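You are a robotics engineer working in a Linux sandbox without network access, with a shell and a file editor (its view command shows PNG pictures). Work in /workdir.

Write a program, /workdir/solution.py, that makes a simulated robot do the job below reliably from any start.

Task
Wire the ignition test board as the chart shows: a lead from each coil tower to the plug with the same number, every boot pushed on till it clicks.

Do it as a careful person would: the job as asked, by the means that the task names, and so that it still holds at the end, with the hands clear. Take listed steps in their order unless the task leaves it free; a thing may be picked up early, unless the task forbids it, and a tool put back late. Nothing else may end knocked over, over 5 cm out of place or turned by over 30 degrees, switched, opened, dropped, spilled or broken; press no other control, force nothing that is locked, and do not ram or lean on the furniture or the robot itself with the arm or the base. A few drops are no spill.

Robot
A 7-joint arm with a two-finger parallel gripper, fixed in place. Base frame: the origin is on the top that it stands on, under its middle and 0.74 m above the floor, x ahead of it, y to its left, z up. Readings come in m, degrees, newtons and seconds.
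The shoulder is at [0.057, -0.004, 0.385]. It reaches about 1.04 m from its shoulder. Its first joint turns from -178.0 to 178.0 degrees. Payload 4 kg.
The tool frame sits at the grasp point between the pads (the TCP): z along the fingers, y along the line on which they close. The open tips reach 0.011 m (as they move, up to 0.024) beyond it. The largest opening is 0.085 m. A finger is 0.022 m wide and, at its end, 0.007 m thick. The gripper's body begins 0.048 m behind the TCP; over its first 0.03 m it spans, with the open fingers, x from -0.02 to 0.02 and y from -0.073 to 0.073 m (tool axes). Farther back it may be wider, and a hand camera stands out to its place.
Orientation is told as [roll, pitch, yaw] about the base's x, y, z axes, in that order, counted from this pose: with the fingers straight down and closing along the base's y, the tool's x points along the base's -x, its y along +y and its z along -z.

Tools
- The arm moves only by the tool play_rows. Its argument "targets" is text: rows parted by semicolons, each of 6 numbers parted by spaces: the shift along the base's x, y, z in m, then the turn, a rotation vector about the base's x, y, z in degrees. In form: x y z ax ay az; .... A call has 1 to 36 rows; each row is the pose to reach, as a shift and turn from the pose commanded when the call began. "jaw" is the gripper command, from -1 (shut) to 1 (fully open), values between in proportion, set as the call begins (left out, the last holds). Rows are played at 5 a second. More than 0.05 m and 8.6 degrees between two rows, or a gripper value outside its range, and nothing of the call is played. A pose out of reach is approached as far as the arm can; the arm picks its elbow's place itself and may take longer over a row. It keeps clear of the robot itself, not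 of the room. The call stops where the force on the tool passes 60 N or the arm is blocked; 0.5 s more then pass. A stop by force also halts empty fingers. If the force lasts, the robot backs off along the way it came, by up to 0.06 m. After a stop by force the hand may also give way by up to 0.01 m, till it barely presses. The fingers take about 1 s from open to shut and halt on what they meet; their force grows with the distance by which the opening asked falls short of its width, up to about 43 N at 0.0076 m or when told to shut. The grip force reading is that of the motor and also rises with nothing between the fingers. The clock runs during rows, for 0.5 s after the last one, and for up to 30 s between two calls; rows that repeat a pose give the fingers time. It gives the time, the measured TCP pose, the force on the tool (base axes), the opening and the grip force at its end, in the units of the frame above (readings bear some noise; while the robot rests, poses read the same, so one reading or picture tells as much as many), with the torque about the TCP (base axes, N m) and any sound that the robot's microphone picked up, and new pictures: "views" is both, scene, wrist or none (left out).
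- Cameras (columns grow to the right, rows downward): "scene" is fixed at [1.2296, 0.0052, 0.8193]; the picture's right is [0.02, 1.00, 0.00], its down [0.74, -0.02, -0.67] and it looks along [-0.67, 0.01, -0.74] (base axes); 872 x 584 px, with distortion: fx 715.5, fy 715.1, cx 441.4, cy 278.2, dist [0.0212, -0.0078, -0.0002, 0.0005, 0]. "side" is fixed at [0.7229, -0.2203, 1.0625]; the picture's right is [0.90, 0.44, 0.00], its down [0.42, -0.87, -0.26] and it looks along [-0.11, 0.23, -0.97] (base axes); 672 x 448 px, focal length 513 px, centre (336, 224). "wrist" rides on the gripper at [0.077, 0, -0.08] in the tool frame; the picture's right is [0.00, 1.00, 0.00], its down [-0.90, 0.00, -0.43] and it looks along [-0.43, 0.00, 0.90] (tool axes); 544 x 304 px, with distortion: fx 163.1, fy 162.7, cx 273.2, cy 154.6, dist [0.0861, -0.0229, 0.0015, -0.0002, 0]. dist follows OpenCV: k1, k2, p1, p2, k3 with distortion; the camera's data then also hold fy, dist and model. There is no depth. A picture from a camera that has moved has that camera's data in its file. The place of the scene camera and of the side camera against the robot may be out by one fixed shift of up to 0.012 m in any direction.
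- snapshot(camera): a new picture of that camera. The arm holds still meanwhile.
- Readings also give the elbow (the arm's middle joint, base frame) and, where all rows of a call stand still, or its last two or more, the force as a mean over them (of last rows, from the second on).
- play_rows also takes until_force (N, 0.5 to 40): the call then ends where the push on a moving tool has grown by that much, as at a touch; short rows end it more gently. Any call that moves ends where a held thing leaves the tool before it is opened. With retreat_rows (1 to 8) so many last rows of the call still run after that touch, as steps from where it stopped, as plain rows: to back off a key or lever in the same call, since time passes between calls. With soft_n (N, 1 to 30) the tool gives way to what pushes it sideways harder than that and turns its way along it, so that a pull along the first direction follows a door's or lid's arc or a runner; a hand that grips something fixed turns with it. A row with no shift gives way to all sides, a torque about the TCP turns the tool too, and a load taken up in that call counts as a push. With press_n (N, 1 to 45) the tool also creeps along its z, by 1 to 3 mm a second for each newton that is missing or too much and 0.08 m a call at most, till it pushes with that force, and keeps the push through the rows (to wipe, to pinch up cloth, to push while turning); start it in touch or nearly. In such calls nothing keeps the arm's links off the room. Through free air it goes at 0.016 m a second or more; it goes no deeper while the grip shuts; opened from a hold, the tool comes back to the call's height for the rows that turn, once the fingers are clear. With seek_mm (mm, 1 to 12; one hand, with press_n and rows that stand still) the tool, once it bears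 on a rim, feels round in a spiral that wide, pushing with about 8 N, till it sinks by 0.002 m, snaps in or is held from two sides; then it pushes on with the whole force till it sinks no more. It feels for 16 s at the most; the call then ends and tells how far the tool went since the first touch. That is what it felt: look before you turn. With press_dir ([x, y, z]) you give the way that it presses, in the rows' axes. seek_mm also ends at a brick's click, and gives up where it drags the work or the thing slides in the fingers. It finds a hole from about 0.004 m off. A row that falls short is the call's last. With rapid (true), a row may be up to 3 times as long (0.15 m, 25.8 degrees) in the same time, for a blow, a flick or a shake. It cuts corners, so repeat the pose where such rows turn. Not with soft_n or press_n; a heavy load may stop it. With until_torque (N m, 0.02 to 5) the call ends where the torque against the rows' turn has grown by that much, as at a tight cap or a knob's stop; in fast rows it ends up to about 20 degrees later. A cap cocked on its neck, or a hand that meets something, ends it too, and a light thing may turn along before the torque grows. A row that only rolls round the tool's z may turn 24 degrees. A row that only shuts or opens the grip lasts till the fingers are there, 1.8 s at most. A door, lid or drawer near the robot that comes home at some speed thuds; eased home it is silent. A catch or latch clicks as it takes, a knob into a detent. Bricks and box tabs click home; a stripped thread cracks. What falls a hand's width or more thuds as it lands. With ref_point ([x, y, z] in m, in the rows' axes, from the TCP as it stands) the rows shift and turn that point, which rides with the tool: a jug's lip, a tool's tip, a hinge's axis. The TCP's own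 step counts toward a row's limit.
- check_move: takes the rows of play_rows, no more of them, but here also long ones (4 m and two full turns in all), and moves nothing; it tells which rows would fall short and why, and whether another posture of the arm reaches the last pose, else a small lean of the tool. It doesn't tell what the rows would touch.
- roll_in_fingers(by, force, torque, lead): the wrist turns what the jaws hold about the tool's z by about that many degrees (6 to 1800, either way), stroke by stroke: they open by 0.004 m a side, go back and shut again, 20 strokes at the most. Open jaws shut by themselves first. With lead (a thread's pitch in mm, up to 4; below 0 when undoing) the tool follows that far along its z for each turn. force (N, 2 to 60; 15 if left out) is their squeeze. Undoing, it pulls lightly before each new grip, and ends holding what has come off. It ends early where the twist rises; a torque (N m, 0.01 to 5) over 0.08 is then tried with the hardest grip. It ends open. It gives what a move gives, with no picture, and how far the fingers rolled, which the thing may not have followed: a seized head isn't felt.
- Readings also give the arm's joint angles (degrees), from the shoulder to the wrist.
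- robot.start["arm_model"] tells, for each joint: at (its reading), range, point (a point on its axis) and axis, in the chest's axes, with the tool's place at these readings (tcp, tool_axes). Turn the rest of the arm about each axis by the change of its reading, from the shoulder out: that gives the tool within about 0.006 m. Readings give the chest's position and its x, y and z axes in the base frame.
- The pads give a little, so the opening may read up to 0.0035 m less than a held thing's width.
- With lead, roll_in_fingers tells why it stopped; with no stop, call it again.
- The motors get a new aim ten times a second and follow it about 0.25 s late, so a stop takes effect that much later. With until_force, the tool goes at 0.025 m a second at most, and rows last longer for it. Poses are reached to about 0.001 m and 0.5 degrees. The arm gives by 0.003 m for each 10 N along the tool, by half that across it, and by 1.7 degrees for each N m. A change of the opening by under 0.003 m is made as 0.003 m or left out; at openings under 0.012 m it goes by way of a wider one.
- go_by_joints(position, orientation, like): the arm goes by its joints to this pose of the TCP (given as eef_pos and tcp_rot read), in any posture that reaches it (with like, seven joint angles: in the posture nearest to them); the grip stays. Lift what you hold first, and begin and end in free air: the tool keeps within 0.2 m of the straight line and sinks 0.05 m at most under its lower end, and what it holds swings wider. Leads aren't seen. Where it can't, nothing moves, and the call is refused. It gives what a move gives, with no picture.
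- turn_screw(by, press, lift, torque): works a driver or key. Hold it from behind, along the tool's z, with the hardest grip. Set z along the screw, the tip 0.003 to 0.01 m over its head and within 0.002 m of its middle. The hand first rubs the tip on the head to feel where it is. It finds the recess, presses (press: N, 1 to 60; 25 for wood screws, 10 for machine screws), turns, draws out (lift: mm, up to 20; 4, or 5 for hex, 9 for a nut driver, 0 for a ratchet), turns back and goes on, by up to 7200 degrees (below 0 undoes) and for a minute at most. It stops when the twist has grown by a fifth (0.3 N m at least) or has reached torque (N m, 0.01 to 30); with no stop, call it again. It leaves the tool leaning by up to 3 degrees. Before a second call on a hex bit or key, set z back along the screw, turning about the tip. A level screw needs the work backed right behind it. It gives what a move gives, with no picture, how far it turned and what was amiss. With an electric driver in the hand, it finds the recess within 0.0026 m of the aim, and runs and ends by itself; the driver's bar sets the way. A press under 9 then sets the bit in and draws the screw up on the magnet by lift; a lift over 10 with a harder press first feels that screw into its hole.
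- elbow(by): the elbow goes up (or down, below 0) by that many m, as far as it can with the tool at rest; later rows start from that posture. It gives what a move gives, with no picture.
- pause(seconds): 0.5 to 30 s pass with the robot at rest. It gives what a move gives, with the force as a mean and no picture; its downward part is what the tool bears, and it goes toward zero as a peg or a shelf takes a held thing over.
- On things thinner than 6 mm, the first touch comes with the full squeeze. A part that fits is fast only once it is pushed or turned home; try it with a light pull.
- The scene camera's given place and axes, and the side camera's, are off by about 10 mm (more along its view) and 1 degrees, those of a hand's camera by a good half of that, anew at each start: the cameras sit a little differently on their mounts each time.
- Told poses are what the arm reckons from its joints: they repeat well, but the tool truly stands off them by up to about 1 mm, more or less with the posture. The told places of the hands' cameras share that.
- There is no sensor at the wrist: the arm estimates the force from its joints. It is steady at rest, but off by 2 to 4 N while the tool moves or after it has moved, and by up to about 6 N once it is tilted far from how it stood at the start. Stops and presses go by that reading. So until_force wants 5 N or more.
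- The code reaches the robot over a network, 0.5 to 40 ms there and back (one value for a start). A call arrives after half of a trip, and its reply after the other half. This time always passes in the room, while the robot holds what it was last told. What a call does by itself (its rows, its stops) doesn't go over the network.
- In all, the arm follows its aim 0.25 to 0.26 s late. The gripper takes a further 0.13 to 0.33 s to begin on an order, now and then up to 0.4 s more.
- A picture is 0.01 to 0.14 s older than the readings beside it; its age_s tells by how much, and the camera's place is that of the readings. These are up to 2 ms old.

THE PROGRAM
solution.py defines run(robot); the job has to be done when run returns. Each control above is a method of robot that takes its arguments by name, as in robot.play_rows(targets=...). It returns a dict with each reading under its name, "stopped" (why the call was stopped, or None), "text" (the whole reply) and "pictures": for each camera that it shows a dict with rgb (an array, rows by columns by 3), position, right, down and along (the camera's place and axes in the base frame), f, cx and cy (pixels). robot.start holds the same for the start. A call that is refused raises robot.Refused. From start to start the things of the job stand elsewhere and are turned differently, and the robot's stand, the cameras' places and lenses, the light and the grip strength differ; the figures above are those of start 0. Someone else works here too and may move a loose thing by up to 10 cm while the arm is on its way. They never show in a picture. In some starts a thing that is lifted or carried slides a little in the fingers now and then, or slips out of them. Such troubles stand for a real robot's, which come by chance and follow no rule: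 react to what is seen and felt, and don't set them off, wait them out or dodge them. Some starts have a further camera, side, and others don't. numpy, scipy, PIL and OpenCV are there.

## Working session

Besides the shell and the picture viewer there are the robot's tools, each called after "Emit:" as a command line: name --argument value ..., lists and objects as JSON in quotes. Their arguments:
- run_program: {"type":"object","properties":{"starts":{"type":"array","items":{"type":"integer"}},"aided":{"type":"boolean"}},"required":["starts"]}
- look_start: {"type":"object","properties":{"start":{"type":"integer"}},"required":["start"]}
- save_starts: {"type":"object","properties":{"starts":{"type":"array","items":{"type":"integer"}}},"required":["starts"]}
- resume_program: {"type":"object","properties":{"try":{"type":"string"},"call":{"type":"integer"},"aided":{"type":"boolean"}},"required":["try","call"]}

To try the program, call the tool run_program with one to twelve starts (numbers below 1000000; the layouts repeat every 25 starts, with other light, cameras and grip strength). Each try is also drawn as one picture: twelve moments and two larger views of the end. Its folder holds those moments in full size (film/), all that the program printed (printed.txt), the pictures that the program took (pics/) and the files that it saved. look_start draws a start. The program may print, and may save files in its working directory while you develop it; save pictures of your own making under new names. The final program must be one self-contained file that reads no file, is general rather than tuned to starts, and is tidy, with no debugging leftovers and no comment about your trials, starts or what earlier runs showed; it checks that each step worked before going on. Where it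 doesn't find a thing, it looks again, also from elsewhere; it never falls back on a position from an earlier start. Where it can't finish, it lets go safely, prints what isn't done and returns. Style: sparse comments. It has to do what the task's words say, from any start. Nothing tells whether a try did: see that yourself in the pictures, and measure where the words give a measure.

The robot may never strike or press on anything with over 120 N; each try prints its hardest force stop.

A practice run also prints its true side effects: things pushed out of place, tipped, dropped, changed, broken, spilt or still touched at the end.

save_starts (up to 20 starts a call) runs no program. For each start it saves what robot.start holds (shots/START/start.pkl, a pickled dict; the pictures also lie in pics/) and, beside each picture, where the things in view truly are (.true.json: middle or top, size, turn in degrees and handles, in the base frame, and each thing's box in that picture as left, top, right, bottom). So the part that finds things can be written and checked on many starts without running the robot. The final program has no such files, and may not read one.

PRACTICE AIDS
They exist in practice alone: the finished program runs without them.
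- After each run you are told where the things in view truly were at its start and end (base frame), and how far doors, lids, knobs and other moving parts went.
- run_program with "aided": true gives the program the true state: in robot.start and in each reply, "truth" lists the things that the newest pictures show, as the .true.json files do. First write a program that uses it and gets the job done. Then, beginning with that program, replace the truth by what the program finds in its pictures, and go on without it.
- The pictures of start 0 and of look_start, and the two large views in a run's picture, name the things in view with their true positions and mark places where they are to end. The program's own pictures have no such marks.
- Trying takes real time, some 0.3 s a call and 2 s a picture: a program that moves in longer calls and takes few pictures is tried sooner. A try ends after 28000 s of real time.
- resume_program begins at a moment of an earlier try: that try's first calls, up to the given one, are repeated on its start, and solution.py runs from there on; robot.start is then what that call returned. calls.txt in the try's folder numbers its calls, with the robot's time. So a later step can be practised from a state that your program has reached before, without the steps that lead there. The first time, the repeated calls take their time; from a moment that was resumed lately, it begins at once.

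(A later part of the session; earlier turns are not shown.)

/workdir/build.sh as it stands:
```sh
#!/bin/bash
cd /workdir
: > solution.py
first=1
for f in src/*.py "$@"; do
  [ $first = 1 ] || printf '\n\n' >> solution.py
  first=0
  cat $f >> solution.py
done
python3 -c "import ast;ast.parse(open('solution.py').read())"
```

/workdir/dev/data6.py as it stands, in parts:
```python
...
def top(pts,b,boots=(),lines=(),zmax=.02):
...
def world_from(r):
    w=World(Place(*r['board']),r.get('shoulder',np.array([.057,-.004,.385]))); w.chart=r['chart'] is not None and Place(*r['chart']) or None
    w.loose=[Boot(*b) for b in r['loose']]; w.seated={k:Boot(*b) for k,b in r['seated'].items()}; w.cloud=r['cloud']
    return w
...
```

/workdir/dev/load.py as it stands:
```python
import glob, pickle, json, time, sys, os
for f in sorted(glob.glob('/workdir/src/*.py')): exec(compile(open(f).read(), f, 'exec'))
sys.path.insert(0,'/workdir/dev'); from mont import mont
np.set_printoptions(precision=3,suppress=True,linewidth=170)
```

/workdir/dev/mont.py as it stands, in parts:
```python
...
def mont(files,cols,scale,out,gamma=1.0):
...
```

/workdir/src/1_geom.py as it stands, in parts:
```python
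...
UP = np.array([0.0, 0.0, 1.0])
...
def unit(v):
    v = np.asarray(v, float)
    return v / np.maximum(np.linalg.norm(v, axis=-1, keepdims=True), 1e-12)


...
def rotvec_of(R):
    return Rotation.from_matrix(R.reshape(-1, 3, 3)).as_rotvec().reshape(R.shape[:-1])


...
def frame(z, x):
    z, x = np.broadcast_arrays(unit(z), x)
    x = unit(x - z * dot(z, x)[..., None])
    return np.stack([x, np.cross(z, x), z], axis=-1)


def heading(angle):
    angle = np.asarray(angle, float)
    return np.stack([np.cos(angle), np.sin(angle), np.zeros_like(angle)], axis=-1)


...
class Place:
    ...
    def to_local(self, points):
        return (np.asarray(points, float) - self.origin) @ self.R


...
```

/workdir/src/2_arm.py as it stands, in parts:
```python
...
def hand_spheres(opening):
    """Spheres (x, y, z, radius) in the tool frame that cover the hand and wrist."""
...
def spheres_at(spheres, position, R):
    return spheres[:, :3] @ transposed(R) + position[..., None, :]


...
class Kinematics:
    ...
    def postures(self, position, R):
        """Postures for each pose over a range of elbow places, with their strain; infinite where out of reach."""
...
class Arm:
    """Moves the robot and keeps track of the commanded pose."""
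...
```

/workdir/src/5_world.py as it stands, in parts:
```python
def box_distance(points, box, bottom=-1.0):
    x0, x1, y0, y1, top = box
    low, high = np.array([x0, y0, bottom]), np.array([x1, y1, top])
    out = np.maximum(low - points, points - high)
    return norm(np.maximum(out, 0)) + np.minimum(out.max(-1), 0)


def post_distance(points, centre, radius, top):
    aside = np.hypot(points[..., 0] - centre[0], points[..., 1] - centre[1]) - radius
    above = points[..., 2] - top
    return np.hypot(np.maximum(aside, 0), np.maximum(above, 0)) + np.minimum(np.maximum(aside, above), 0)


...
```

```bash
cd /workdir && cat src/4_leads.py; cat dev/data6.py; cat dev/show.sh; ls runs | tail -30; ls dev
```

```text
BOOT_RADIUS = {"grey": 0.0105, "black": 0.009}
BOOT_BARREL = {"grey": 0.032, "black": 0.055}
BOOT_LENGTH = {"grey": 0.048, "black": 0.075}
CABLE_LENGTH, CABLE_RADIUS = 0.468, 0.0035
OTHER = {"grey": "black", "black": "grey"}


def widest(image, size):
    return cv2.dilate(image, cv2.getStructuringElement(cv2.MORPH_ELLIPSE, (size, size)))


class Sight(View):
    """A hand camera picture with maps of what looks like cable and like boots."""

    def __init__(self, picture, error, board, opening=FULL_OPENING):
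        super().__init__(picture, error)
        self.free = self.free_of_hand(opening)
        bench = grid(np.arange(-0.5, 0.5, 0.01), np.arange(-0.19, 0.08, 0.01), [0])
        uv, weight = self.sees(board.to_base(bench[np.abs(bench[:, 0]) > 0.18]))
        colour = self.log_colour(0.6)
        values = sample(colour, uv[weight > 0]) if (weight > 0).sum() > 30 else colour[::8, ::8].reshape(-1, 3)
        colour -= np.median(values[values[:, 1] >= np.median(values[:, 1])], axis=0)
        light = colour.mean(2)
        blue = colour[..., 2] - colour[..., :2].mean(2)
        smooth = cv2.GaussianBlur(blue, (0, 0), 0.7)
        peak = widest(smooth, 7)
        thin = ramp(smooth - cv2.morphologyEx(smooth, cv2.MORPH_OPEN, np.ones((25, 25))), 0.1, 0.25)
        cable = ramp(smooth, 0.35, np.maximum(peak, 0.6)) * thin * ramp(light, -1.9, -1.6)
        middle = cv2.GaussianBlur(cable, (0, 0), 1.0) + cv2.GaussianBlur(cable, (0, 0), 2.5)
        self.ridge = (middle / np.maximum(widest(middle, 5), 0.5)) ** 3 * ramp(widest(cable, 5), 0.2, 0.7) * self.free
        black = ramp(light, -0.5, -0.95) * ramp(smooth, 0.5, 0.3)
        grey = ramp(light, -1.0, -0.6) * ramp(smooth, 0.02, 0.08) * ramp(smooth, 0.34, 0.22) * ramp(light, 0.45, 0.25)
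        self.maps = np.dstack([light, blue, black, grey]).astype(np.float32)

    def free_of_hand(self, opening):
        R = frame(self.picture["along"], np.asarray(self.picture["right"], float)) @ CAMERA_AXES.T
        spheres = hand_spheres(opening)
        spheres = spheres[spheres[:, 2] > -0.075]
        around = unit(grid(*[(-1, 0, 1)] * 3))
        skin = spheres[:, None, :3] + around * (spheres[:, None, 3:] + 0.0015) - CAMERA_AT
        uv = self.project(skin @ R.T + self.picture["position"])[0]
        free = np.ones(self.rgb.shape[:2], np.uint8)
        for i, j in zip(*np.nonzero(norm(spheres[:, None, :3] - spheres[:, :3]) < 0.028)):
            if i <= j and spheres[i, 1] * spheres[j, 1] >= 0:
                cv2.fillConvexPoly(free, cv2.convexHull(np.int32(np.vstack([uv[i], uv[j]]))), 0)
        return free.astype(np.float32)

    def sees(self, points):
        """Pixel positions, and a weight that is zero where a point is hidden and falls with its distance."""
        uv, seen = self.project(points)
        return uv, seen * (sample(self.free, uv) > 0.9) * ramp(norm(points - self.position), 0.6, 0.33)


def cable_evidence(sights, points):
    """How well each point lies on a cable's middle line in the pictures that show it, and their number."""
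    total = count = 0
    for sight in sights:
        uv, weight = sight.sees(points)
        total, count = total + sample(sight.ridge, uv) * weight, count + weight
    return total / (count + 0.5), count


def cable_cloud(sights, world):
    """Points on the cables, found along the rays through each picture's cable pixels."""
    found = [np.zeros((0, 3))]
    depths = 0.07 * 1.012 ** np.arange(170)
    for sight in sights:
        rows, columns = np.nonzero(sight.ridge > 0.8)
        if len(rows) == 0:
            continue
        points = sight.position + sight.rays(np.column_stack([columns, rows]))[:, None] * depths[:, None]
        local = world.board.to_local(points)
        possible = (local[..., 2] > np.where(local[..., 1] < -0.2, -0.12, -0.002)) & (local[..., 2] < 0.38)
        possible &= (np.abs(local[..., 0]) < np.where(local[..., 2] < 0.06, 0.62, 0.42)) & (local[..., 1] > -0.42)
        score = np.zeros(possible.shape)
        evidence, count = cable_evidence(sights, points[possible])
        score[possible] = evidence * (count > 2.2)
        points = points[np.arange(len(score)), score.argmax(1)][score.max(1) > 0.45]
        near = points[:, None] + unit(points - sight.position)[:, None] * np.linspace(-0.003, 0.003, 7)[:, None]
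        evidence = cable_evidence(sights, near)[0]
        found.append(near[np.arange(len(near)), evidence.argmax(1)][evidence.max(1, initial=0) > 0.55])
    points = np.vstack(found)
    points = points[(world.board_distance(points) > 0) & (world.room_distance(points) > 0.002)]
    _, cell, count = np.unique(np.round(points / 0.003), axis=0, return_inverse=True, return_counts=True)
    points = np.column_stack([np.bincount(cell.ravel(), points[:, i]) / count for i in range(3)])
    tree = cKDTree(points)
    return points[(tree.query_ball_point(points, 0.008, return_length=True) >= 4)
                  & (tree.query_ball_point(points, 0.02, return_length=True) >= 9)]


class Boot:
    def __init__(self, kind, mouth, axis, quality=1.0):
        self.kind, self.mouth, self.axis, self.quality = kind, mouth, axis, quality
        self.radius = BOOT_RADIUS[kind]
        self.tail = mouth - BOOT_LENGTH[kind] * axis
        self.middle = (mouth + self.tail) / 2

    def distance(self, points):
        ends = self.mouth - 0.6 * self.radius * self.axis, self.tail + 0.012 * self.axis
        return segment_distance(points, *ends) - self.radius

    def shown(self, sights):
        return cable_evidence(sights, np.array([self.mouth, self.tail]))[1].min()

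    def evidence(self, sights):
        return boot_evidence(sights, self.kind, self.tail[None], self.axis[None])[0]


def boot_evidence(sights, kind, tails, axes):
    """How well boots with these tails and axes fit the pictures, by their colour, outline and cable."""
    length, barrel, radius = BOOT_LENGTH[kind], BOOT_BARREL[kind], BOOT_RADIUS[kind]
    stations = np.r_[0.006, 0.011, np.linspace(length - barrel + 0.002, length - 0.003, 5)]
    radii = np.interp(stations, [0, length - barrel], [0.005, radius])[:, None]
    line = tails[:, None] + stations[:, None] * axes[:, None]
    mouths = tails + length * axes
    behind = tails[:, None] - np.array([0.003, 0.007, 0.012])[:, None] * axes[:, None]
    arc = np.radians([-40, 0, 40])[:, None]
    channel = 2 if kind == "black" else 3
    total = count = 0
    for sight in sights:
        ray = line[:, 3] - sight.position
        blur = 1.3 * norm(ray)[:, None, None] / sight.focal[0]
        ray = unit(ray)
        side = unit(np.cross(axes, ray))
        onward = np.cross(ray, side)
        bulge = np.cross(side, axes)
        bulge *= np.where(dot(bulge, onward) < 0, -1, 1)[:, None]
        rim = mouths[:, None] + radius * (np.cos(arc) * bulge[:, None] + np.sin(arc) * side[:, None])
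        outline = np.concatenate([line + radii * side[:, None], line - radii * side[:, None], rim], 1)
        outward = np.stack([side] * 7 + [-side] * 7 + [onward] * 3, 1)
        uv, weight = sight.sees(np.concatenate([outline - blur * outward, outline + blur * outward, line, behind], 1))
        values = sample(sight.maps, uv)
        inside, outside, core = values[:, :17], values[:, 17:34], values[:, 34:41]
        step = inside - outside
        lighter = np.maximum(-step[..., 0], 0) / 0.3 if kind == "black" else np.abs(step[..., 0]) / 0.5
        edge = np.hypot(lighter, step[..., 1] / (0.3 if kind == "black" else 0.12))
        edge = edge / (1 + edge) * (0.4 + 0.6 * inside[..., channel])
        joint = ramp(values[:, 41, 1] - core[:, 0, 1], 0, 0.6)
        score = (0.75 * edge[:, :14].mean(1) + 0.3 * edge[:, 14:].mean(1) + 0.25 * core[..., channel].mean(1)
                 + 0.1 * joint + 0.1 * sample(sight.ridge, uv[:, 41:]).mean(1) - 0.2 * ramp(core[:, :3, 1], 0.4, 0.7).mean(1))
        weight = weight[:, 34:].min(1)
        total, count = total + score * weight, count + weight
    return total / (count + 0.3) * ramp(count, 1.0, 2.2)


def fit_boot(sights, kind, tail, axis, spread=1.0, rounds=12):
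    random = np.random.default_rng(0)
    half = BOOT_LENGTH[kind] / 2
    best = np.r_[tail + half * axis, half * axis]
    scale = np.diag([0.003] * 3 + [0.004] * 3) * spread
    for _ in range(rounds):
        tries = np.vstack([best, best + random.normal(size=(90, 6)) @ scale])
        axes = unit(tries[:, 3:])
        tries[:, 3:] = half * axes
        score = boot_evidence(sights, kind, tries[:, :3] - tries[:, 3:], axes)
        elite = tries[np.argsort(-score)[:14]]
        scale = np.linalg.cholesky(0.6 * np.cov(elite.T) + 0.4 * scale.T @ scale + 1e-9 * np.eye(6)).T
        best = elite[:7].mean(0)
    axis = unit(best[3:])
    return Boot(kind, best[:3] + half * axis, axis, score.max())


def distinct(boots, taken=()):
    """The boots that don't overlap a surer one, or one of those taken."""
    kept = []
    for boot in sorted(boots, key=lambda b: -b.quality):
        if all(min(b.distance(boot.middle), boot.distance(b.middle)) > 0.005 for b in [*kept, *taken]):
            kept.append(boot)
    return kept


def find_boots(sights, cloud, known):
    """The boots at the ends of the cables and at the places where some were before."""
    fits = [fit_boot(sights, b.kind, b.tail, b.axis, 1.0, 6) for b in known]
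    if len(cloud) >= 10:
        tangents = np.array([np.linalg.eigh(np.cov(cloud[near].T))[1][:, 2]
                             for near in cKDTree(cloud).query(cloud, 9)[1]])
        axes = np.vstack([tangents, -tangents])
        tails = np.vstack([cloud, cloud]) + 0.002 * axes
        for kind in BOOT_LENGTH:
            score = boot_evidence(sights, kind, tails, axes)
            for _ in range(12):
                i = score.argmax()
                if score[i] < 0.2:
                    break
                fits.append(fit_boot(sights, kind, tails[i], axes[i], 1.3, 6))
                score[(norm(tails - tails[i]) < 0.012) & (axes @ axes[i] > 0.6)] = 0
    fits = [fit_boot(sights, b.kind, b.tail, b.axis, 0.5) for b in fits if b.quality > 0.42]
    return [b for b in fits if b.quality > 0.66]


def trace(cable, boot, others):
    """Follows the cable from a boot: the likeliest line, and for each other boot the likeliest line that ends there."""
    step, limit = 0.008, 0.0065
    bends = np.vstack([np.zeros(2)] + [size * heading(np.arange(n) * 2 * np.pi / n)[:, :2]
                                       for size, n in ((0.14, 6), (0.3, 8), (0.5, 8))])
    lines, ways, costs = boot.tail[None, None], -boot.axis[None], np.zeros(1)
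    joined, sure = {}, None
    for count in range(1, int(1.25 * CABLE_LENGTH / step)):
        across = frame(ways, np.array([0.37, 0.61, 0.7]))[..., :2]
        ways = unit(ways[:, None] + bends @ transposed(across))
        ends = lines[:, None, -1] + step * ways
        off = np.minimum(cable.query(ends, distance_upper_bound=limit)[0], limit)
        costs = (costs[:, None] + (off / 0.004) ** 2 + 5 * dot(bends, bends)).ravel()
        ends, ways = ends.reshape(-1, 3), ways.reshape(-1, 3)
        order = np.argsort(costs)[:1500]
        cells = np.round(np.hstack([ends[order] / 0.004, ways[order] / 0.4])) @ 1000.0 ** np.arange(-1, 2, 0.5)
        keep = order[np.sort(np.unique(cells, return_index=True)[1])[:160]]
        lines = np.concatenate([lines[keep // len(bends)], ends[keep, None]], 1)
        ways, costs = ways[keep], costs[keep]
        if count <= 8 or (costs[0] < 15 + 0.7 * count and count * step <= CABLE_LENGTH):
            sure = lines[0]
        for other in others:
            miss = norm(lines[:, -1] - other.tail)
            total = costs + (miss / 0.005) ** 2 + 8 * (1 - ways @ other.axis)
            total += ((count * step - CABLE_LENGTH) / 0.02) ** 2
            i = total.argmin()
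            if miss[i] < 0.012 and total[i] < joined.get(other, (np.inf,))[0]:
                joined[other] = total[i], lines[i]
    return sure, joined
exec(open('/workdir/dev/load.py').read())
def load6(s):
    L=pickle.load(open(f'/workdir/runs/006_start{s}/log.pkl','rb'))
    f=f'/workdir/dev/cal6_{s}.pkl'
    if not os.path.exists(f):
        e,b=calibrate([p for p in L['P'] if p],Place(*L['rough'])); pickle.dump((e,b.pose),open(f,'wb'))
    e,b=pickle.load(open(f,'rb'))
    truth=json.load(open(glob.glob(f'/workdir/shots/{s}/pics/*scene.true.json')[0]))['things']
    return [View(p,e) for p in L['P'] if p],[View(p,e) for p in L['S'] if p],Place(*b),truth,L
def true_boots(things):
    out=[]
    for x in things:
        if 'boot' in x['name']:
            y=np.radians(x['yaw']+90); t=np.radians(x['tilt'])
            out.append(('black' if x['name'].startswith('long') else 'grey',np.array(x['centre']),heading(y),t,x.get('foot_top_z')))
    return out
def compare(boots,things):
    T=true_boots(things); used=set()
    for b in boots:
        k=min(range(len(T)),key=lambda i:norm(T[i][1]-b.middle)); kind,c,h,t,ft=T[k]
        d=b.middle-c
        if norm(d)>0.015 or kind!=b.kind: print('  FALSE',b.kind,b.middle,b.axis,round(b.quality,2),round(norm(d),3)); continue
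        used.add(k); h=h*np.sign(h@b.axis)
        s=unit(np.cross(b.axis,UP)); u=np.cross(s,b.axis)
        print(f'  {b.kind:5} q {b.quality:.2f} along {d@b.axis*1e3:5.1f} side {d@s*1e3:5.1f} up {d@u*1e3:5.1f} yaw {np.degrees(np.arcsin(np.cross(h,unit(b.axis*[1,1,0]))[2])):5.1f} tilt {np.degrees(np.arccos(abs(b.axis[2]))):.0f}/{np.degrees(t):.0f} z {c[2]}')
    return [T[i][:2] for i in range(len(T)) if i not in used]
def top(pts,b,boots=(),lines=(),zmax=.02):
    im=np.full((460,1300,3),255,'uint8')
    l=b.to_local(pts)
    f=lambda p:(int(650+p[0]*1000),int(140-p[1]*1000))
    cv2.rectangle(im,f((-.17,-.167)),f((.17,.073)),(200,200,200))
    for p in np.vstack([TOWERS,PLUGS]): cv2.circle(im,f(p),6,(200,160,0),1)
    for p in l[np.argsort(l[:,2])]:
        c=cv2.applyColorMap(np.uint8([[np.clip((p[2]+.004)/(zmax+.004),0,1)*255]]),cv2.COLORMAP_JET)[0,0][::-1]
        cv2.circle(im,f(p),2,tuple(int(x) for x in c),-1)
    for x in boots:
        cv2.line(im,f(b.to_local(x.tail)),f(b.to_local(x.mouth)),(0,0,0) if x.kind=='black' else (150,150,150),9)
    for i,x in enumerate(lines):
        cv2.polylines(im,[np.int32([f(p) for p in b.to_local(x)])],False,[(255,0,255),(0,0,0),(0,120,0),(120,60,0)][i%4],1)
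    return im
def world_from(r):
    w=World(Place(*r['board']),r.get('shoulder',np.array([.057,-.004,.385]))); w.chart=r['chart'] is not None and Place(*r['chart']) or None
    w.loose=[Boot(*b) for b in r['loose']]; w.seated={k:Boot(*b) for k,b in r['seated'].items()}; w.cloud=r['cloud']
    return w
def load_look(run,n):
    L=pickle.load(open(f'/workdir/runs/{run}/look{n:02d}.pkl','rb')); b=Place(*L['after']['board'])
    L['sights']=[Sight(p,L['error'],b) for p in L['pics']]; L['board']=b
    L['kin']=Kinematics(pickle.load(open(f'/workdir/runs/{run}/start.pkl','rb')))
    t={}
    for p in L['pics']:
        for x in p.get('truth') or []: t[(x['name'],tuple(np.round(x['centre'],2)))]=x
    L['truth']=list(t.values())
    return L
def overlay(s,w=None,cloud=None,boots=(),scale=1.0):
    im=cv2.resize(s.rgb,None,fx=scale,fy=scale,interpolation=cv2.INTER_CUBIC)
    f=lambda p:np.int32((s.project(np.asarray(p))[0]+.5)*scale)
    if w is not None: cloud=w.cloud; boots=w.loose
    if cloud is not None and len(cloud):
        for u in f(cloud)[s.project(cloud)[1]]: im[u[1],u[0]]=(255,255,0)
    for b in boots:
        if s.project(b.middle)[1]: cv2.line(im,tuple(f(b.tail)),tuple(f(b.mouth)),(255,0,0) if b.kind=='black' else (0,255,0),1)
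    return im
#!/bin/bash
# show.sh RUN [first last]: compact log
grep -v -E 'go_by_joints  None|fit -> |move_by_cable -> True' /workdir/runs/$1/log.txt | sed -E "s/ q \[[^]]*\]//; s/'targets': //; s/play_rows //; s/stopped in row ([0-9]+): the force on the tool changed b?y?/F\1/; s/'until_force': /uf/; s/t([0-9]+)\/[0-9]+\/[0-9]+/t\1/; s/  +/ /g; s/\[ /[/g; s/0\.([0-9][0-9])[0-9]([] ])/.\1\2/g; s/'heard: //; s/setbacks /sb/" | awk -v a=${2:-0} -v b=${3:-99999} '{ if (match($0,/#[0-9]+/)) n=substr($0,RSTART+1,RLENGTH-1)+0; if (n>=a && n<=b) print }' | cut -c1-${W:-170}
003_start8
004_start8
005_start8
006_start0
006_start1
006_start12
006_start5
007_start7
007_start8
008_start0
008_start10
008_start7
008_start8
009_start0
009_start12
009_start17
009_start4
009_start7
009_start8
010_start0
010_start1
010_start12
010_start2
010_start3
010_start5
010_start6
010_start7
011_start12
012_start12
013_start12
base0.py
cal6_0.pkl
cal6_1.pkl
cal6_12.pkl
cal6_5.pkl
data6.py
e1.py
e2.py
e3.py
e4.py
e5.py
e6.py
e7.py
fitgeo.py
grips.py
hooks.py
kin0.py
landing.py
load.py
mont.py
old_world.py
prof.py
rough.pkl
show.sh
x0.py
```

View /workdir/start0/pics/000_scene.png

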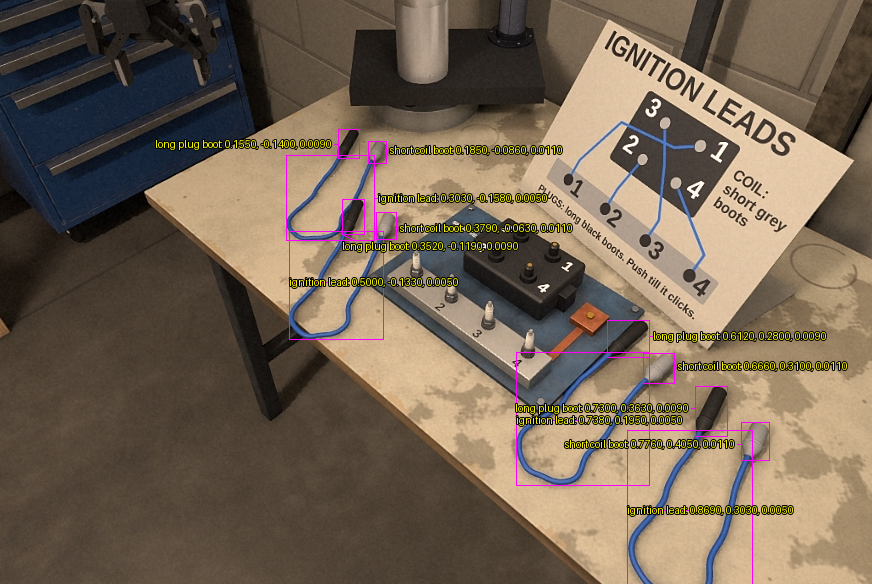

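```bash
cd /workdir && grep -h -E "pop|blocked" runs/010_*/log.txt runs/009_*/log.txt | cut -c1-200 | head -30; echo; grep -h -i -B1 -A1 "body" runs/010_*/replies.txt | cut -c1-420 | head -12; cat dev/e7.py; python3 - <<'E'
exec(open('/workdir/dev/data6.py').read())
for s,e in ((7,(.117,-.395,.518)),(1,(.13,-.34,.62))):
    L=pickle.load(open(f'runs/010_start{s}/look02.pkl','rb')); w=world_from(L['after']); print(s,w.board.to_local(e),w.board.to_local(w.shoulder),w.board.to_local(w.chart.origin))
E
```

```text
   ! 238 play_rows {'targets': 8} stopped in row 8: the arm was blocked; the command []  [0.2692, -0.0397, 0.1738] [-0.3, -0.1, -1.3] 0.0848
   ! 375 play_rows {'targets': 17} stopped in row 11: the arm was blocked (upper arm  []  [0.6653, -0.2694, 0.1306] [-1.4, -0.8, -1.5] 0.0853
   ! 376 play_rows {'targets': 15} stopped in row 7: the arm was blocked (upper arm o []  [0.6116, -0.2812, 0.135] [0.4, -0.5, -0.3] 0.0853
   ! 51 play_rows {'targets': 14} stopped in row 10: the arm was blocked (upper arm  []  [0.5589, -0.3272, 0.1683] [1.6, -1.4, 0.0] 0.0852
   ! 257 play_rows {'targets': 7} stopped in row 7: the arm was blocked; the command []  [0.5904, -0.1035, 0.1822] [2.4, -9.7, -13.4] 0.03
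   ! 258 play_rows {'targets': 4} stopped in row 4: the arm was blocked; the command []  [0.587, -0.0964, 0.1788] [4.7, -13.5, -11.7] 0.0291
   ! 260 play_rows {'targets': 3} stopped in row 3: the arm was blocked; the command []  [0.5735, -0.0885, 0.1695] [6.0, -18.7, -12.2] 0.0291
   ! 262 play_rows {'targets': 4} stopped in row 4: the arm was blocked; the command []  [0.6268, -0.1105, 0.1834] [-4.7, -4.3, -5.0] 0.0312
   ! 263 play_rows {'targets': 3} stopped in row 3: the arm was blocked; the command []  [0.6358, -0.0968, 0.1843] [-2.7, -7.2, -9.6] 0.0291
   ! 264 play_rows {'targets': 3} stopped in row 3: the arm was blocked; the command []  [0.6048, -0.0926, 0.1851] [0.9, -13.0, -14.2] 0.0291
   ! 266 play_rows {'targets': 3} stopped in row 3: the arm was blocked; the command []  [0.625, -0.0844, 0.1781] [-0.7, -11.6, -8.4] 0.0291
   ! 267 play_rows {'targets': 9} stopped in row 8: the arm was blocked; the command []  [0.5886, -0.1366, 0.2067] [1.0, -3.8, -9.0] 0.0303
   ! 268 play_rows {'targets': 8} stopped in row 5: the arm was blocked; the command []  [0.5703, -0.0935, 0.1885] [7.8, -13.6, -15.0] 0.0309
   ! 270 play_rows {'targets': 8} stopped in row 5: the arm was blocked; the command []  [0.5727, -0.0931, 0.191] [9.1, -14.4, -12.4] 0.0309
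   ! 272 play_rows {'targets': 10} stopped in row 5: the arm was blocked; the command []  [0.5714, -0.0977, 0.1922] [7.2, -12.1, -12.0] 0.0297
   ! 274 play_rows {'targets': 4} stopped in row 4: the arm was blocked; the command []  [0.6016, -0.0964, 0.2004] [-0.6, -10.9, -7.6] 0.0324
   ! 275 play_rows {'targets': 3} stopped in row 3: the arm was blocked; the command []  [0.5851, -0.0818, 0.1846] [4.2, -12.2, -12.4] 0.0303
   ! 276 play_rows {'targets': 3} stopped in row 3: the arm was blocked; the command []  [0.5868, -0.0866, 0.202] [1.9, -11.5, -11.9] 0.0303
   ! 277 play_rows {'targets': 8} stopped in row 5: the arm was blocked; the command []  [0.5586, -0.1209, 0.2242] [7.3, -7.3, -14.9] 0.03
   ! 279 play_rows {'targets': 10} stopped in row 5: the arm was blocked; the command ['heard: pop']  [0.5354, -0.1344, 0.2323] [6.2, -8.5, -10.4] 0.03
   ! 280 play_rows {'targets': 11} stopped in row 7: the arm was blocked; the command ['heard: pop']  [0.4049, -0.1048, 0.2455] [-0.8, 0.5, -2.5] 0.0303
   ! 319 play_rows {'targets': 7} None ['heard: pop']  [0.525, -0.1532, 0.4129] [-3.6, 0.3, -0.5] 0.0852
   ! 684 play_rows {'targets': 6} stopped in row 6: the arm was blocked; the command []  [0.5618, -0.0914, 0.2078] [1.1, -11.7, -13.3] 0.0324
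   ! 685 play_rows {'targets': 13} stopped in row 5: the force on the tool passed its ['heard: pop']  [0.4973, -0.0551, 0.2471] [-1.7, -0.2, -0.8] 0.0296
   ! 154 play_rows {'targets': 6} stopped in row 6: the arm was blocked; the command []  [0.5828, 0.1772, 0.2445] [-1.5, -4.4, -7.7] 0.0293
   ! 155 play_rows {'targets': 7} stopped in row 5: the arm was blocked; the command []  [0.5742, 0.1913, 0.2401] [-0.4, -1.8, -7.8] 0.0293
   ! 156 play_rows {'targets': 4} stopped in row 4: the arm was blocked; the command []  [0.6039, 0.1674, 0.2387] [-1.2, -2.9, -7.5] 0.0293
   ! 157 play_rows {'targets': 13} stopped in row 6: the arm was blocked; the command []  [0.5463, 0.1146, 0.2817] [0.0, -1.0, -7.9] 0.0293
   ! 158 play_rows {'targets': 10} stopped in row 5: the arm was blocked; the command []  [0.4723, 0.0592, 0.298] [-0.2, -1.4, 1.6] 0.0296
   ! 921 play_rows {'targets': 15} stopped in row 15: the arm was blocked (upper arm  []  [0.3167, -0.0771, 0.1499] [0.2, 0.1, 0.5] 0.0852

elbow: [0.1461, 0.394, 0.5062]
out of reach, approached as far as the arm can: row 2 (row 2: the arm would meet the robot's body; short by 0.009 m and 0.0 degrees)
joints allow a turn about the tool's z of: [30.0, 0.0]
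--
elbow: [0.1461, 0.394, 0.5062]
out of reach, approached as far as the arm can: row 1 (row 1: the arm would meet the robot's body; short by 0.022 m and 5.0 degrees)
joints allow a turn about the tool's z of: [30.0, 0.0]
--
elbow: [0.1461, 0.394, 0.5062]
out of reach, approached as far as the arm can: row 1 (row 1: the arm would meet the robot's body; short by 0.02 m and 5.0 degrees)
joints allow a turn about the tool's z of: [30.0, 0.0]
--
import pickle
np.set_printoptions(precision=1,suppress=True,linewidth=200)
def run(robot):
    arm=Arm.__new__(Arm); arm.robot=robot; arm.clicks=0; arm.note(robot.start)
    P0,R0=arm.aim; z0=P0[2]-0.0325; fwd=level(R0[:,2]); side=R0[:,1]; TOWER=np.array([.532,-.218,0])
    def truth():
        r=robot.play_rows(targets='0 0 0 0 0 0',views='wrist'); return min([x for x in r['truth'] if 'boot' in x['name']],key=lambda x:norm(x['centre']-arm.position))
    for off,mode in OFFS:
        arm.move(P0*[1,1,0]+(z0+.008)*UP,R0); arm.move(P0*[1,1,0]+(z0+.008)*UP,R0); t=truth()
        d=(TOWER-t['centre'])*[1,1,0]; top=arm.position+d+(off[0]*fwd+off[1]*side)*1e-3; centre=arm.position+d
        ztip=arm.position[2]-(t['centre'][2]-.024-.078); top[2]=ztip+.003
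        arm.move(top,R0); c=arm.clicks; out=[]; f0=arm.force
        rep=lambda:'(%.1f %.1f %.0f|%.0f)'%((arm.position-centre)@fwd*1e3,(arm.position-centre)@side*1e3,(arm.position[2]-ztip)*1e3,arm.force[2]-f0[2])
        if mode=='seek':
            arm.play(np.tile(arm.aim[0],(3,1)),np.tile(R0,(3,1,1)),press_n=26,press_dir=[0,0,-1],seek_mm=5); out.append(rep())
        else:
            aim=top.copy(); stuck=0
            for i in range(25):
                f=arm.force[2]-f0[2]; depth=ztip-arm.position[2]
                if f>3: aim[:2]=arm.position[:2]
                if f>14 and depth<.006: stuck+=1
                else: aim[2]-=.003
                if stuck>3 or f>32 or depth>.022: break
                arm.move(aim.copy(),R0); arm.aim=(aim.copy(),R0); out.append(rep())
                if arm.clicks>c: break
        print(off,mode,'tilt',t['tilt'],'OK' if arm.clicks>c else 'FAIL',*out[1 if len(out)>1 else 0:])
        arm.move(arm.position*[1,1,0]+(ztip+.01)*UP,R0,.003)
OFFS=[((0,0),'step'),((2,0),'step'),((0,2),'step'),((-3,0),'step'),((0,-3),'step'),((3,0),'seek'),((0,3),'seek'),((4,0),'step'),((0,4),'step'),((-4,0),'seek'),((-5,0),'step'),((5,0),'seek')]
7 [0.139 0.389 0.518] [0.458 0.149 0.385] [0.065 0.166 0.   ]
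1 [0.07  0.342 0.62 ] [0.359 0.149 0.385] [-0.009  0.141  0.   ]
```

```bash
cd /workdir && python3 - <<'E'
exec(open('/workdir/dev/data6.py').read())
from PIL import Image
ims=[np.array(Image.open(glob.glob(f'shots/{s}/pics/*scene.png')[0]).convert('RGB')) for s in (1,2,3,5,7,9,10,12,17)]
mont(ims,3,.6,'view/a.png')
E
```

```text
(no output)
```

View /workdir/view/a.png

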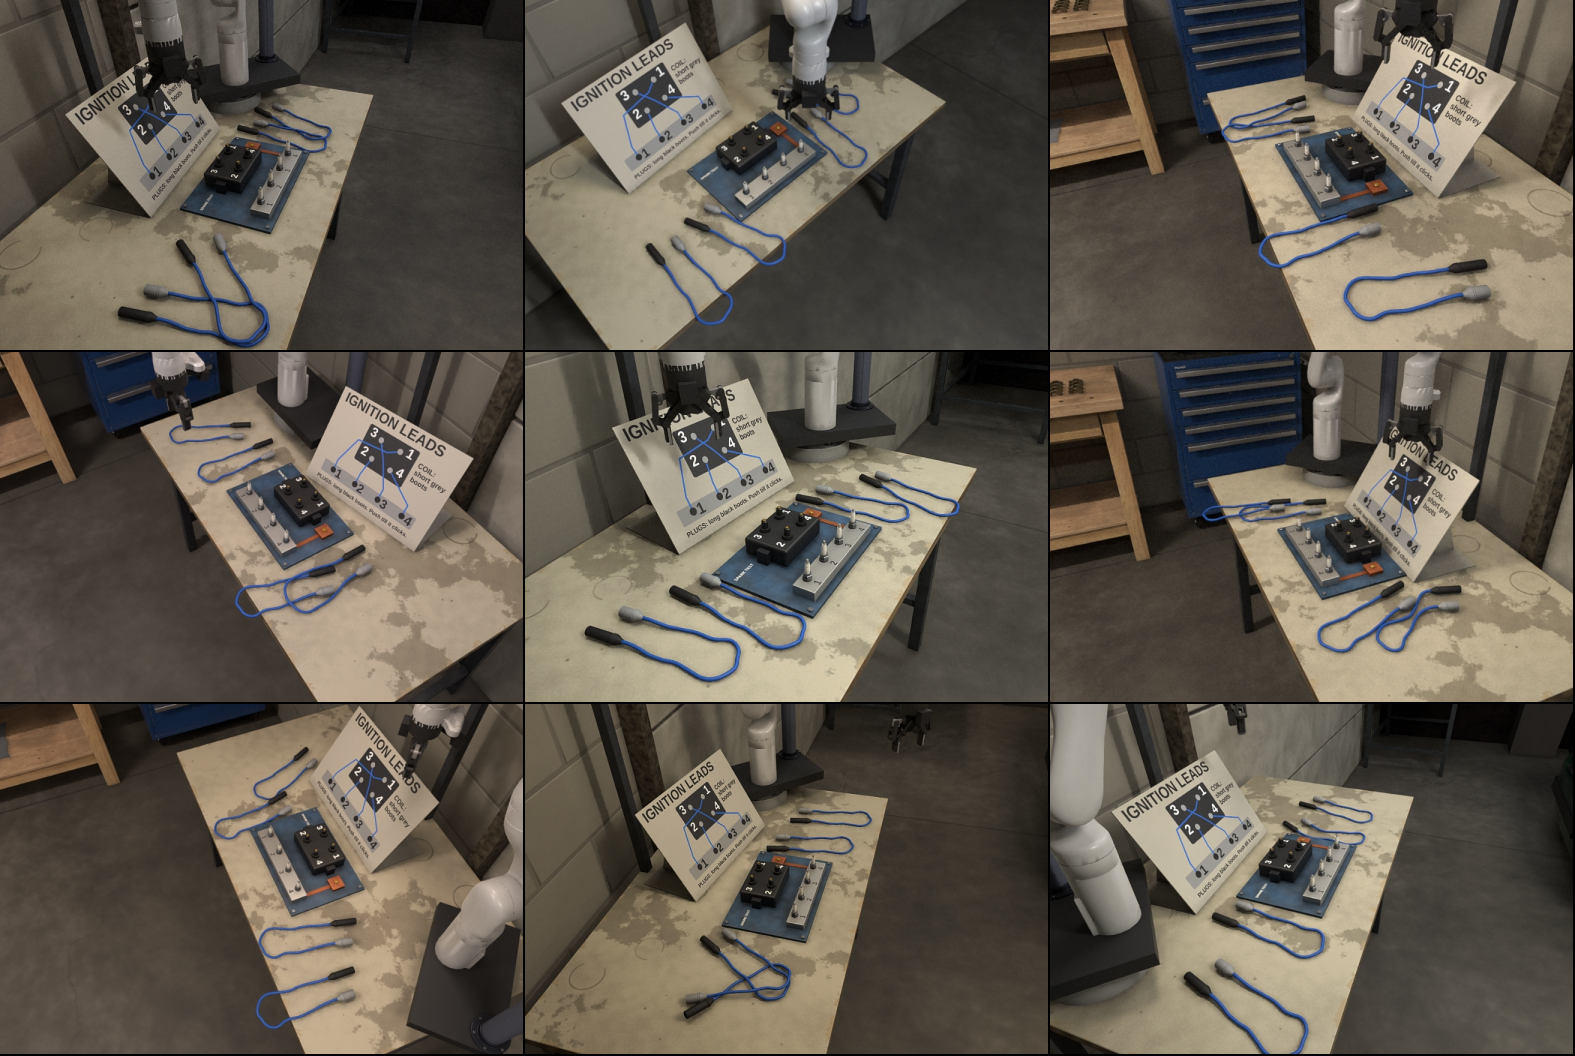

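```bash
cd /workdir && python3 - <<'E'
exec(open('/workdir/dev/data6.py').read())
ims=[]
for r in ['009_start17','010_start0','010_start1','010_start2','010_start3','010_start5','010_start6','010_start12']:
    fs=sorted(glob.glob(f'runs/{r}/look*.pkl'))
    best=None
    for f in fs:
        a=pickle.load(open(f,'rb'))['after']
        if best is None or len(a['seated'])>=len(best['seated']): best=a
    w=world_from(best); print(r,sorted(w.seated),w.board.to_local(w.shoulder)[:2])
    t=top(w.cloud,w.board,w.loose,zmax=.35)[20:400,300:1000]
    ims.append(t)
mont(ims,3,.75,'view/a.png')
E
```

```text
009_start17 [('black', 1), ('black', 2), ('black', 3), ('black', 4), ('grey', 1), ('grey', 2), ('grey', 3), ('grey', 4)] [-0.407  0.202]
010_start0 [('black', 2), ('black', 3), ('black', 4), ('grey', 2), ('grey', 3), ('grey', 4)] [-0.406  0.203]
010_start1 [('black', 2), ('grey', 2)] [0.359 0.149]
010_start2 [] [0.408 0.151]
010_start3 [('black', 2), ('black', 4), ('grey', 2), ('grey', 3), ('grey', 4)] [-0.358  0.151]
010_start5 [('black', 4), ('grey', 2), ('grey', 4)] [-0.349  0.185]
010_start6 [('grey', 2)] [0.459 0.153]
010_start12 [] [0.46  0.147]
```

View /workdir/view/a.png

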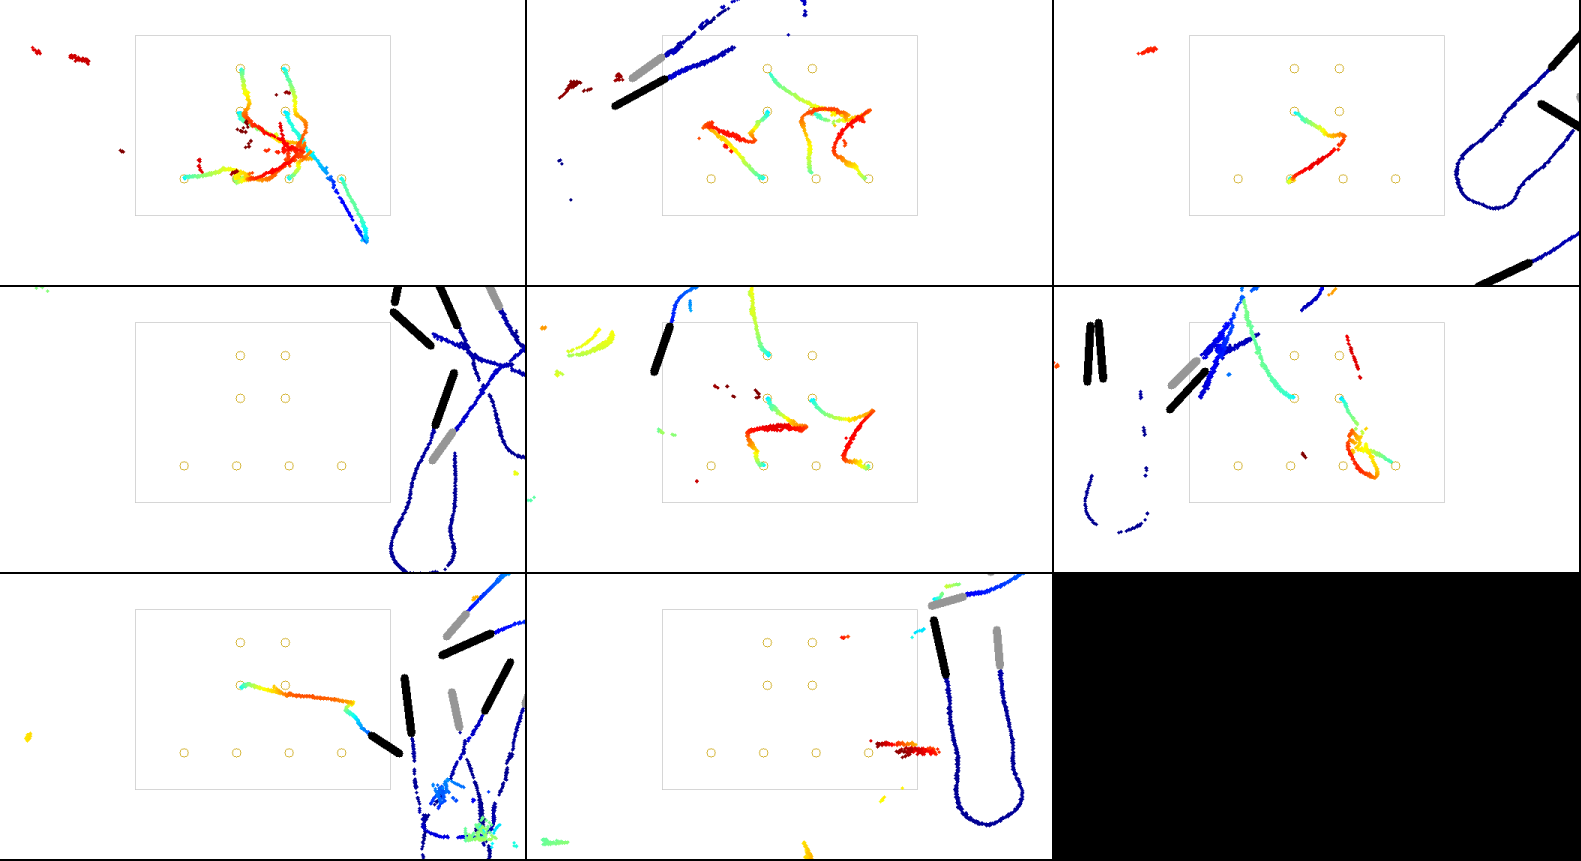

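```bash
cd /workdir && cp -r src bak/src_ctx4 && cat > dev/e8.py <<'E'
import pickle
def run(robot):
    arm=Arm(robot); rnd=np.random.default_rng(0); out=[]
    for k in range(160):
        az=rnd.uniform(-2.0,2.0); z=rnd.uniform(.02,.3); tilt=np.radians(rnd.uniform(0,65)); td=rnd.uniform(0,2*np.pi)
        R=frame(np.sin(tilt)*heading(td)-np.cos(tilt)*UP,heading(rnd.uniform(0,2*np.pi)))
        P=arm.kin.shoulder*[1,1,0]+np.arange(.42,.07,-.01)[:,None]*heading(az)+z*UP
        q,s=arm.kin.postures(P[0],R)
        if s.min()>1: continue
        rows=np.hstack([P-arm.aim[0],np.tile(np.degrees(rotvec_of(R@arm.aim[1].T)),(len(P),1))])
        try: t=robot.check_move(targets=";".join(" ".join(f"{v:.5f}" for v in row) for row in rows))['text']
        except robot.Refused as e: t='REF '+str(e)
        out.append((P,R,t))
    for o in out[:3]: print(o[2][:500])
    pickle.dump((robot.start,out),open('cm.pkl','wb'))
E
./build.sh dev/e8.py
```

```text
(no output)
```

Emit:
run_program --starts '[12]' --aided true

```text
start 12: the program ran to its end; ended at 1 s after 133 calls; force stops 0; side effects: none; picture: runs/014_start12/film.png
truly, at the start (base frame, m): ignition lead middle [0.779, -0.401, 0.01]; long plug boot middle [0.78, -0.538, 0.013], turned 13.0 degrees; short coil boot middle [0.752, -0.534, 0.011], turned -19.0 degrees; ignition lead middle [0.749, -0.375, 0.009]; long plug boot middle [0.616, -0.443, 0.01], turned 105.0 degrees; short coil boot middle [0.611, -0.385, 0.012], turned 107.0 degrees; ignition lead middle [0.392, 0.047, 0.005]; long plug boot middle [0.339, -0.095, 0.009], turned 148.0 degrees; short coil boot middle [0.295, -0.052, 0.011], turned 148.0 degrees; ignition lead middle [0.297, 0.189, 0.005]; long plug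 boot middle [0.239, 0.05, 0.009], turned 146.0 degrees; short coil boot middle [0.197, 0.095, 0.011], turned 146.0 degrees
truly, at the end (base frame, m): ignition lead middle [0.779, -0.401, 0.01]; long plug boot middle [0.78, -0.538, 0.013], turned 13.0 degrees; short coil boot middle [0.752, -0.534, 0.011], turned -19.0 degrees; ignition lead middle [0.749, -0.375, 0.009]; long plug boot middle [0.616, -0.443, 0.01], turned 105.0 degrees; short coil boot middle [0.611, -0.385, 0.012], turned 107.0 degrees; ignition lead middle [0.392, 0.047, 0.005]; long plug boot middle [0.339, -0.095, 0.009], turned 148.0 degrees; short coil boot middle [0.295, -0.052, 0.011], turned 148.0 degrees; ignition lead middle [0.297, 0.189, 0.005]; long plug boot middle [0.239, 0.05, 0.009], turned 146.0 degrees; short coil boot middle [0.197, 0.095, 0.011], turned 146.0 degrees
would fall short: row 1, 2, 3, 4, 5, 6, 7, 8, 9, 10, 19, 20, 21, 22, 23, 24, 25, 26, 27, 28, 29, 30, 31, 32, 33, 34, 35 (row 1: joint 7 at its end (1 is at the shoulder); short by 0.034 m and 16.0 degrees; no clear posture reaches the last pose from here)
would fall short: row 1, 2, 3, 4, 5, 6, 33, 34, 35 (row 1: joint 6, 7 at its end (1 is at the shoulder); short by 0.024 m and 8.0 degrees; no clear posture reaches the last pose from here)
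would fall short: row 9, 10, 11, 12, 13, 14, 15, 16, 17, 18, 19, 20, 21, 22, 23, 24, 25, 26, 27, 28, 29, 30, 31, 32, 33, 34, 35 (row 9: the arm would meet the robot's body; short by 0.008 m and 0.0 degrees; no clear posture reaches the last pose from here)
```

```bash
cd /workdir && python3 - <<'E'
exec(open('/workdir/dev/data6.py').read())
import re
start,out=pickle.load(open('runs/014_start12/cm.pkl','rb')); kin=Kinematics(start)
sp=hand_spheres(.085); rows=[]
def gaps(p,R):
    pts=spheres_at(sp,p,R)
    g=np.array([(box_distance(pts,(-0.1, 0.125, -0.125, 0.21, 0.105),0.06)-sp[:,3]).min(),(post_distance(pts,(0,0),.1,.07)-sp[:,3]).min(),(post_distance(pts,(.06,0),.055,.45)-sp[:,3]).min(),(post_distance(pts,(-.055,.17),.04,2)-sp[:,3]).min()])
    return g
for P,R,t in out:
    m=re.search(r'\(row (\d+): ([^;]*);',t)
    if m and 'body' in m.group(2) and int(m.group(1))>1:
        i=int(m.group(1))-1; rows.append(np.r_[gaps(P[i],R)*100,P[i]*100,np.degrees(np.arccos(-R[2,2])),R[:,2]@unit((P[i]-kin.shoulder)*[1,1,0])])
rows=np.array(rows); np.set_printoptions(precision=1,suppress=True,linewidth=200)
print(rows[np.argsort(-rows[:,:4].min(1))][:45]); print(len(rows))
from collections import Counter
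print(Counter(re.sub(r'\d+','',re.search(r'\(row (\d+): ([^;]*);',t).group(2)) if '(row' in t else t[:30] for P,R,t in out))
E
```

```text
[[  0.3   4.3   6.6  27.1   3.6 -17.8   8.9  37.3  -0.3]
 [  0.2  12.1  11.9   3.7   2.   23.7  14.3  50.3   0.1]
 [ 14.2  18.7   0.2  22.2  13.7 -12.9  26.9  14.7  -0.1]
 [  0.2  11.4  15.9   4.5   6.4  28.    4.1   0.6   0. ]
 [ 16.4  21.    0.1  21.7  11.9 -14.9  28.3   6.2   0. ]
 [ -0.    9.5  12.2   8.   11.9  18.1   4.5  59.3  -0.8]
 [ -0.1  10.4   3.8   1.7   3.1  20.8  15.2  58.2   0.3]
 [  3.3   9.3  -0.1  21.9  12.1  -7.9  17.8  42.   -0.4]
 [ -0.2  11.7  15.7   1.7  16.3  32.4   2.1  55.7   0.4]
 [ -0.2  11.   12.4   1.3   3.6  26.9   5.6   4.8   0. ]
 [ -0.2  13.6  11.4   6.4   8.2  22.9  10.8  33.   -0.3]
 [  4.3   8.9  -0.4  17.2  14.5   3.   17.5  52.6  -0.8]
 [ -0.4  12.4  10.    4.3  11.8  20.2  13.   30.3  -0.4]
 [ -0.4  11.3  15.1   6.3   2.9  24.8   6.3  38.3  -0.6]
 [ -0.4   6.6   5.3   8.8  10.6  20.5   2.4  46.7   0.3]
 [  0.9   4.6  -0.4  19.1  12.5  -4.7  14.   62.8  -0.5]
 [ -0.5   5.3   0.5  21.7   7.7  -9.9  14.6  51.8  -0.8]
 [ -0.5  11.    6.7   4.5   8.7  20.8   8.9   9.2  -0.1]
 [ -0.5  11.1  14.8   3.3  -2.9  27.6   4.   50.8   0.3]
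 [ -0.6   6.2   7.2  28.8  13.7 -16.3   4.1  35.8  -0.4]
 [ -0.6   5.5   6.   28.   16.8  -8.9   6.9  43.9  -0.7]
 [ -0.6   7.3   5.8  13.2  15.    9.4  10.2  49.9  -0.7]
 [ 11.6  16.3  -0.6  14.1  15.3  10.5  25.6  44.1   0.1]
 [ -0.7   8.7   9.4   2.2   5.8  23.    3.4  12.9  -0.2]
 [ -0.7   3.4   2.3  10.9  14.7  11.    4.3  22.9  -0.3]
 [  4.7   9.   -0.7  14.1  14.2   3.6  16.4  54.1  -0.7]
 [  2.    9.   -0.7   1.8  11.1   8.6  15.9  34.4  -0.4]
 [ -0.8  13.9  15.7   9.9   3.6  34.9   3.2  53.5   0.5]
 [ -0.8   1.6   1.3  23.3  15.2  -6.1   2.3  60.4  -0.4]
 [  2.8  13.8  14.9  -0.9   6.3  33.    8.4  40.5   0.3]
 [ 16.1  19.7  -0.9  15.9  14.9  -4.5  29.9  63.8   0.1]
 [  1.3   5.3  -0.9  13.4  22.   -8.2  11.1  64.6   0.6]
 [ 13.8  18.   -0.9   9.6  11.6   8.3  25.9   9.   -0.1]
 [  0.4   3.9  -1.   20.8  13.   -5.6   8.9  47.2  -0.6]
 [ -1.    2.9  -0.9  17.8  15.6   2.8  11.   38.6  -0.2]
 [ -1.    2.9  -1.   20.1  14.2  -3.8   4.1  31.   -0.5]
 [ 15.8  20.   -1.1  18.6  13.   -3.8  28.3  22.9  -0.4]
 [  5.2  16.7  16.2  -1.9  -3.8  28.3  12.2   5.4  -0.1]
 [  4.2  16.6  15.   -2.   20.8  32.8   8.7  57.    0.6]
 [  6.7  12.8   8.5  -2.1   5.7  21.   18.3   2.6  -0. ]
 [ 13.5  20.9  16.8  -2.1  -3.8  26.2  25.6  27.6  -0.2]
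 [ 13.1  21.7  15.4  -2.2  -3.6  24.2  24.9   8.   -0.1]
 [  2.1  12.2  11.5  -2.3  12.3  23.1  16.9  52.9   0.2]
 [  9.1  13.4   3.5  -2.9   9.3  14.6  23.2  44.9  -0.2]
 [  5.2  13.7   7.8  -3.   12.3  19.   20.7  62.3  -0.1]]
45
Counter({"the arm would meet the robot's body": 48, 'joint  at its end ( is at the shoulder)': 47, 'joint ,  at its end ( is at the shoulder)': 34, 'every row is in reach': 2, 'joint , ,  at its end ( is at the shoulder)': 2})
```

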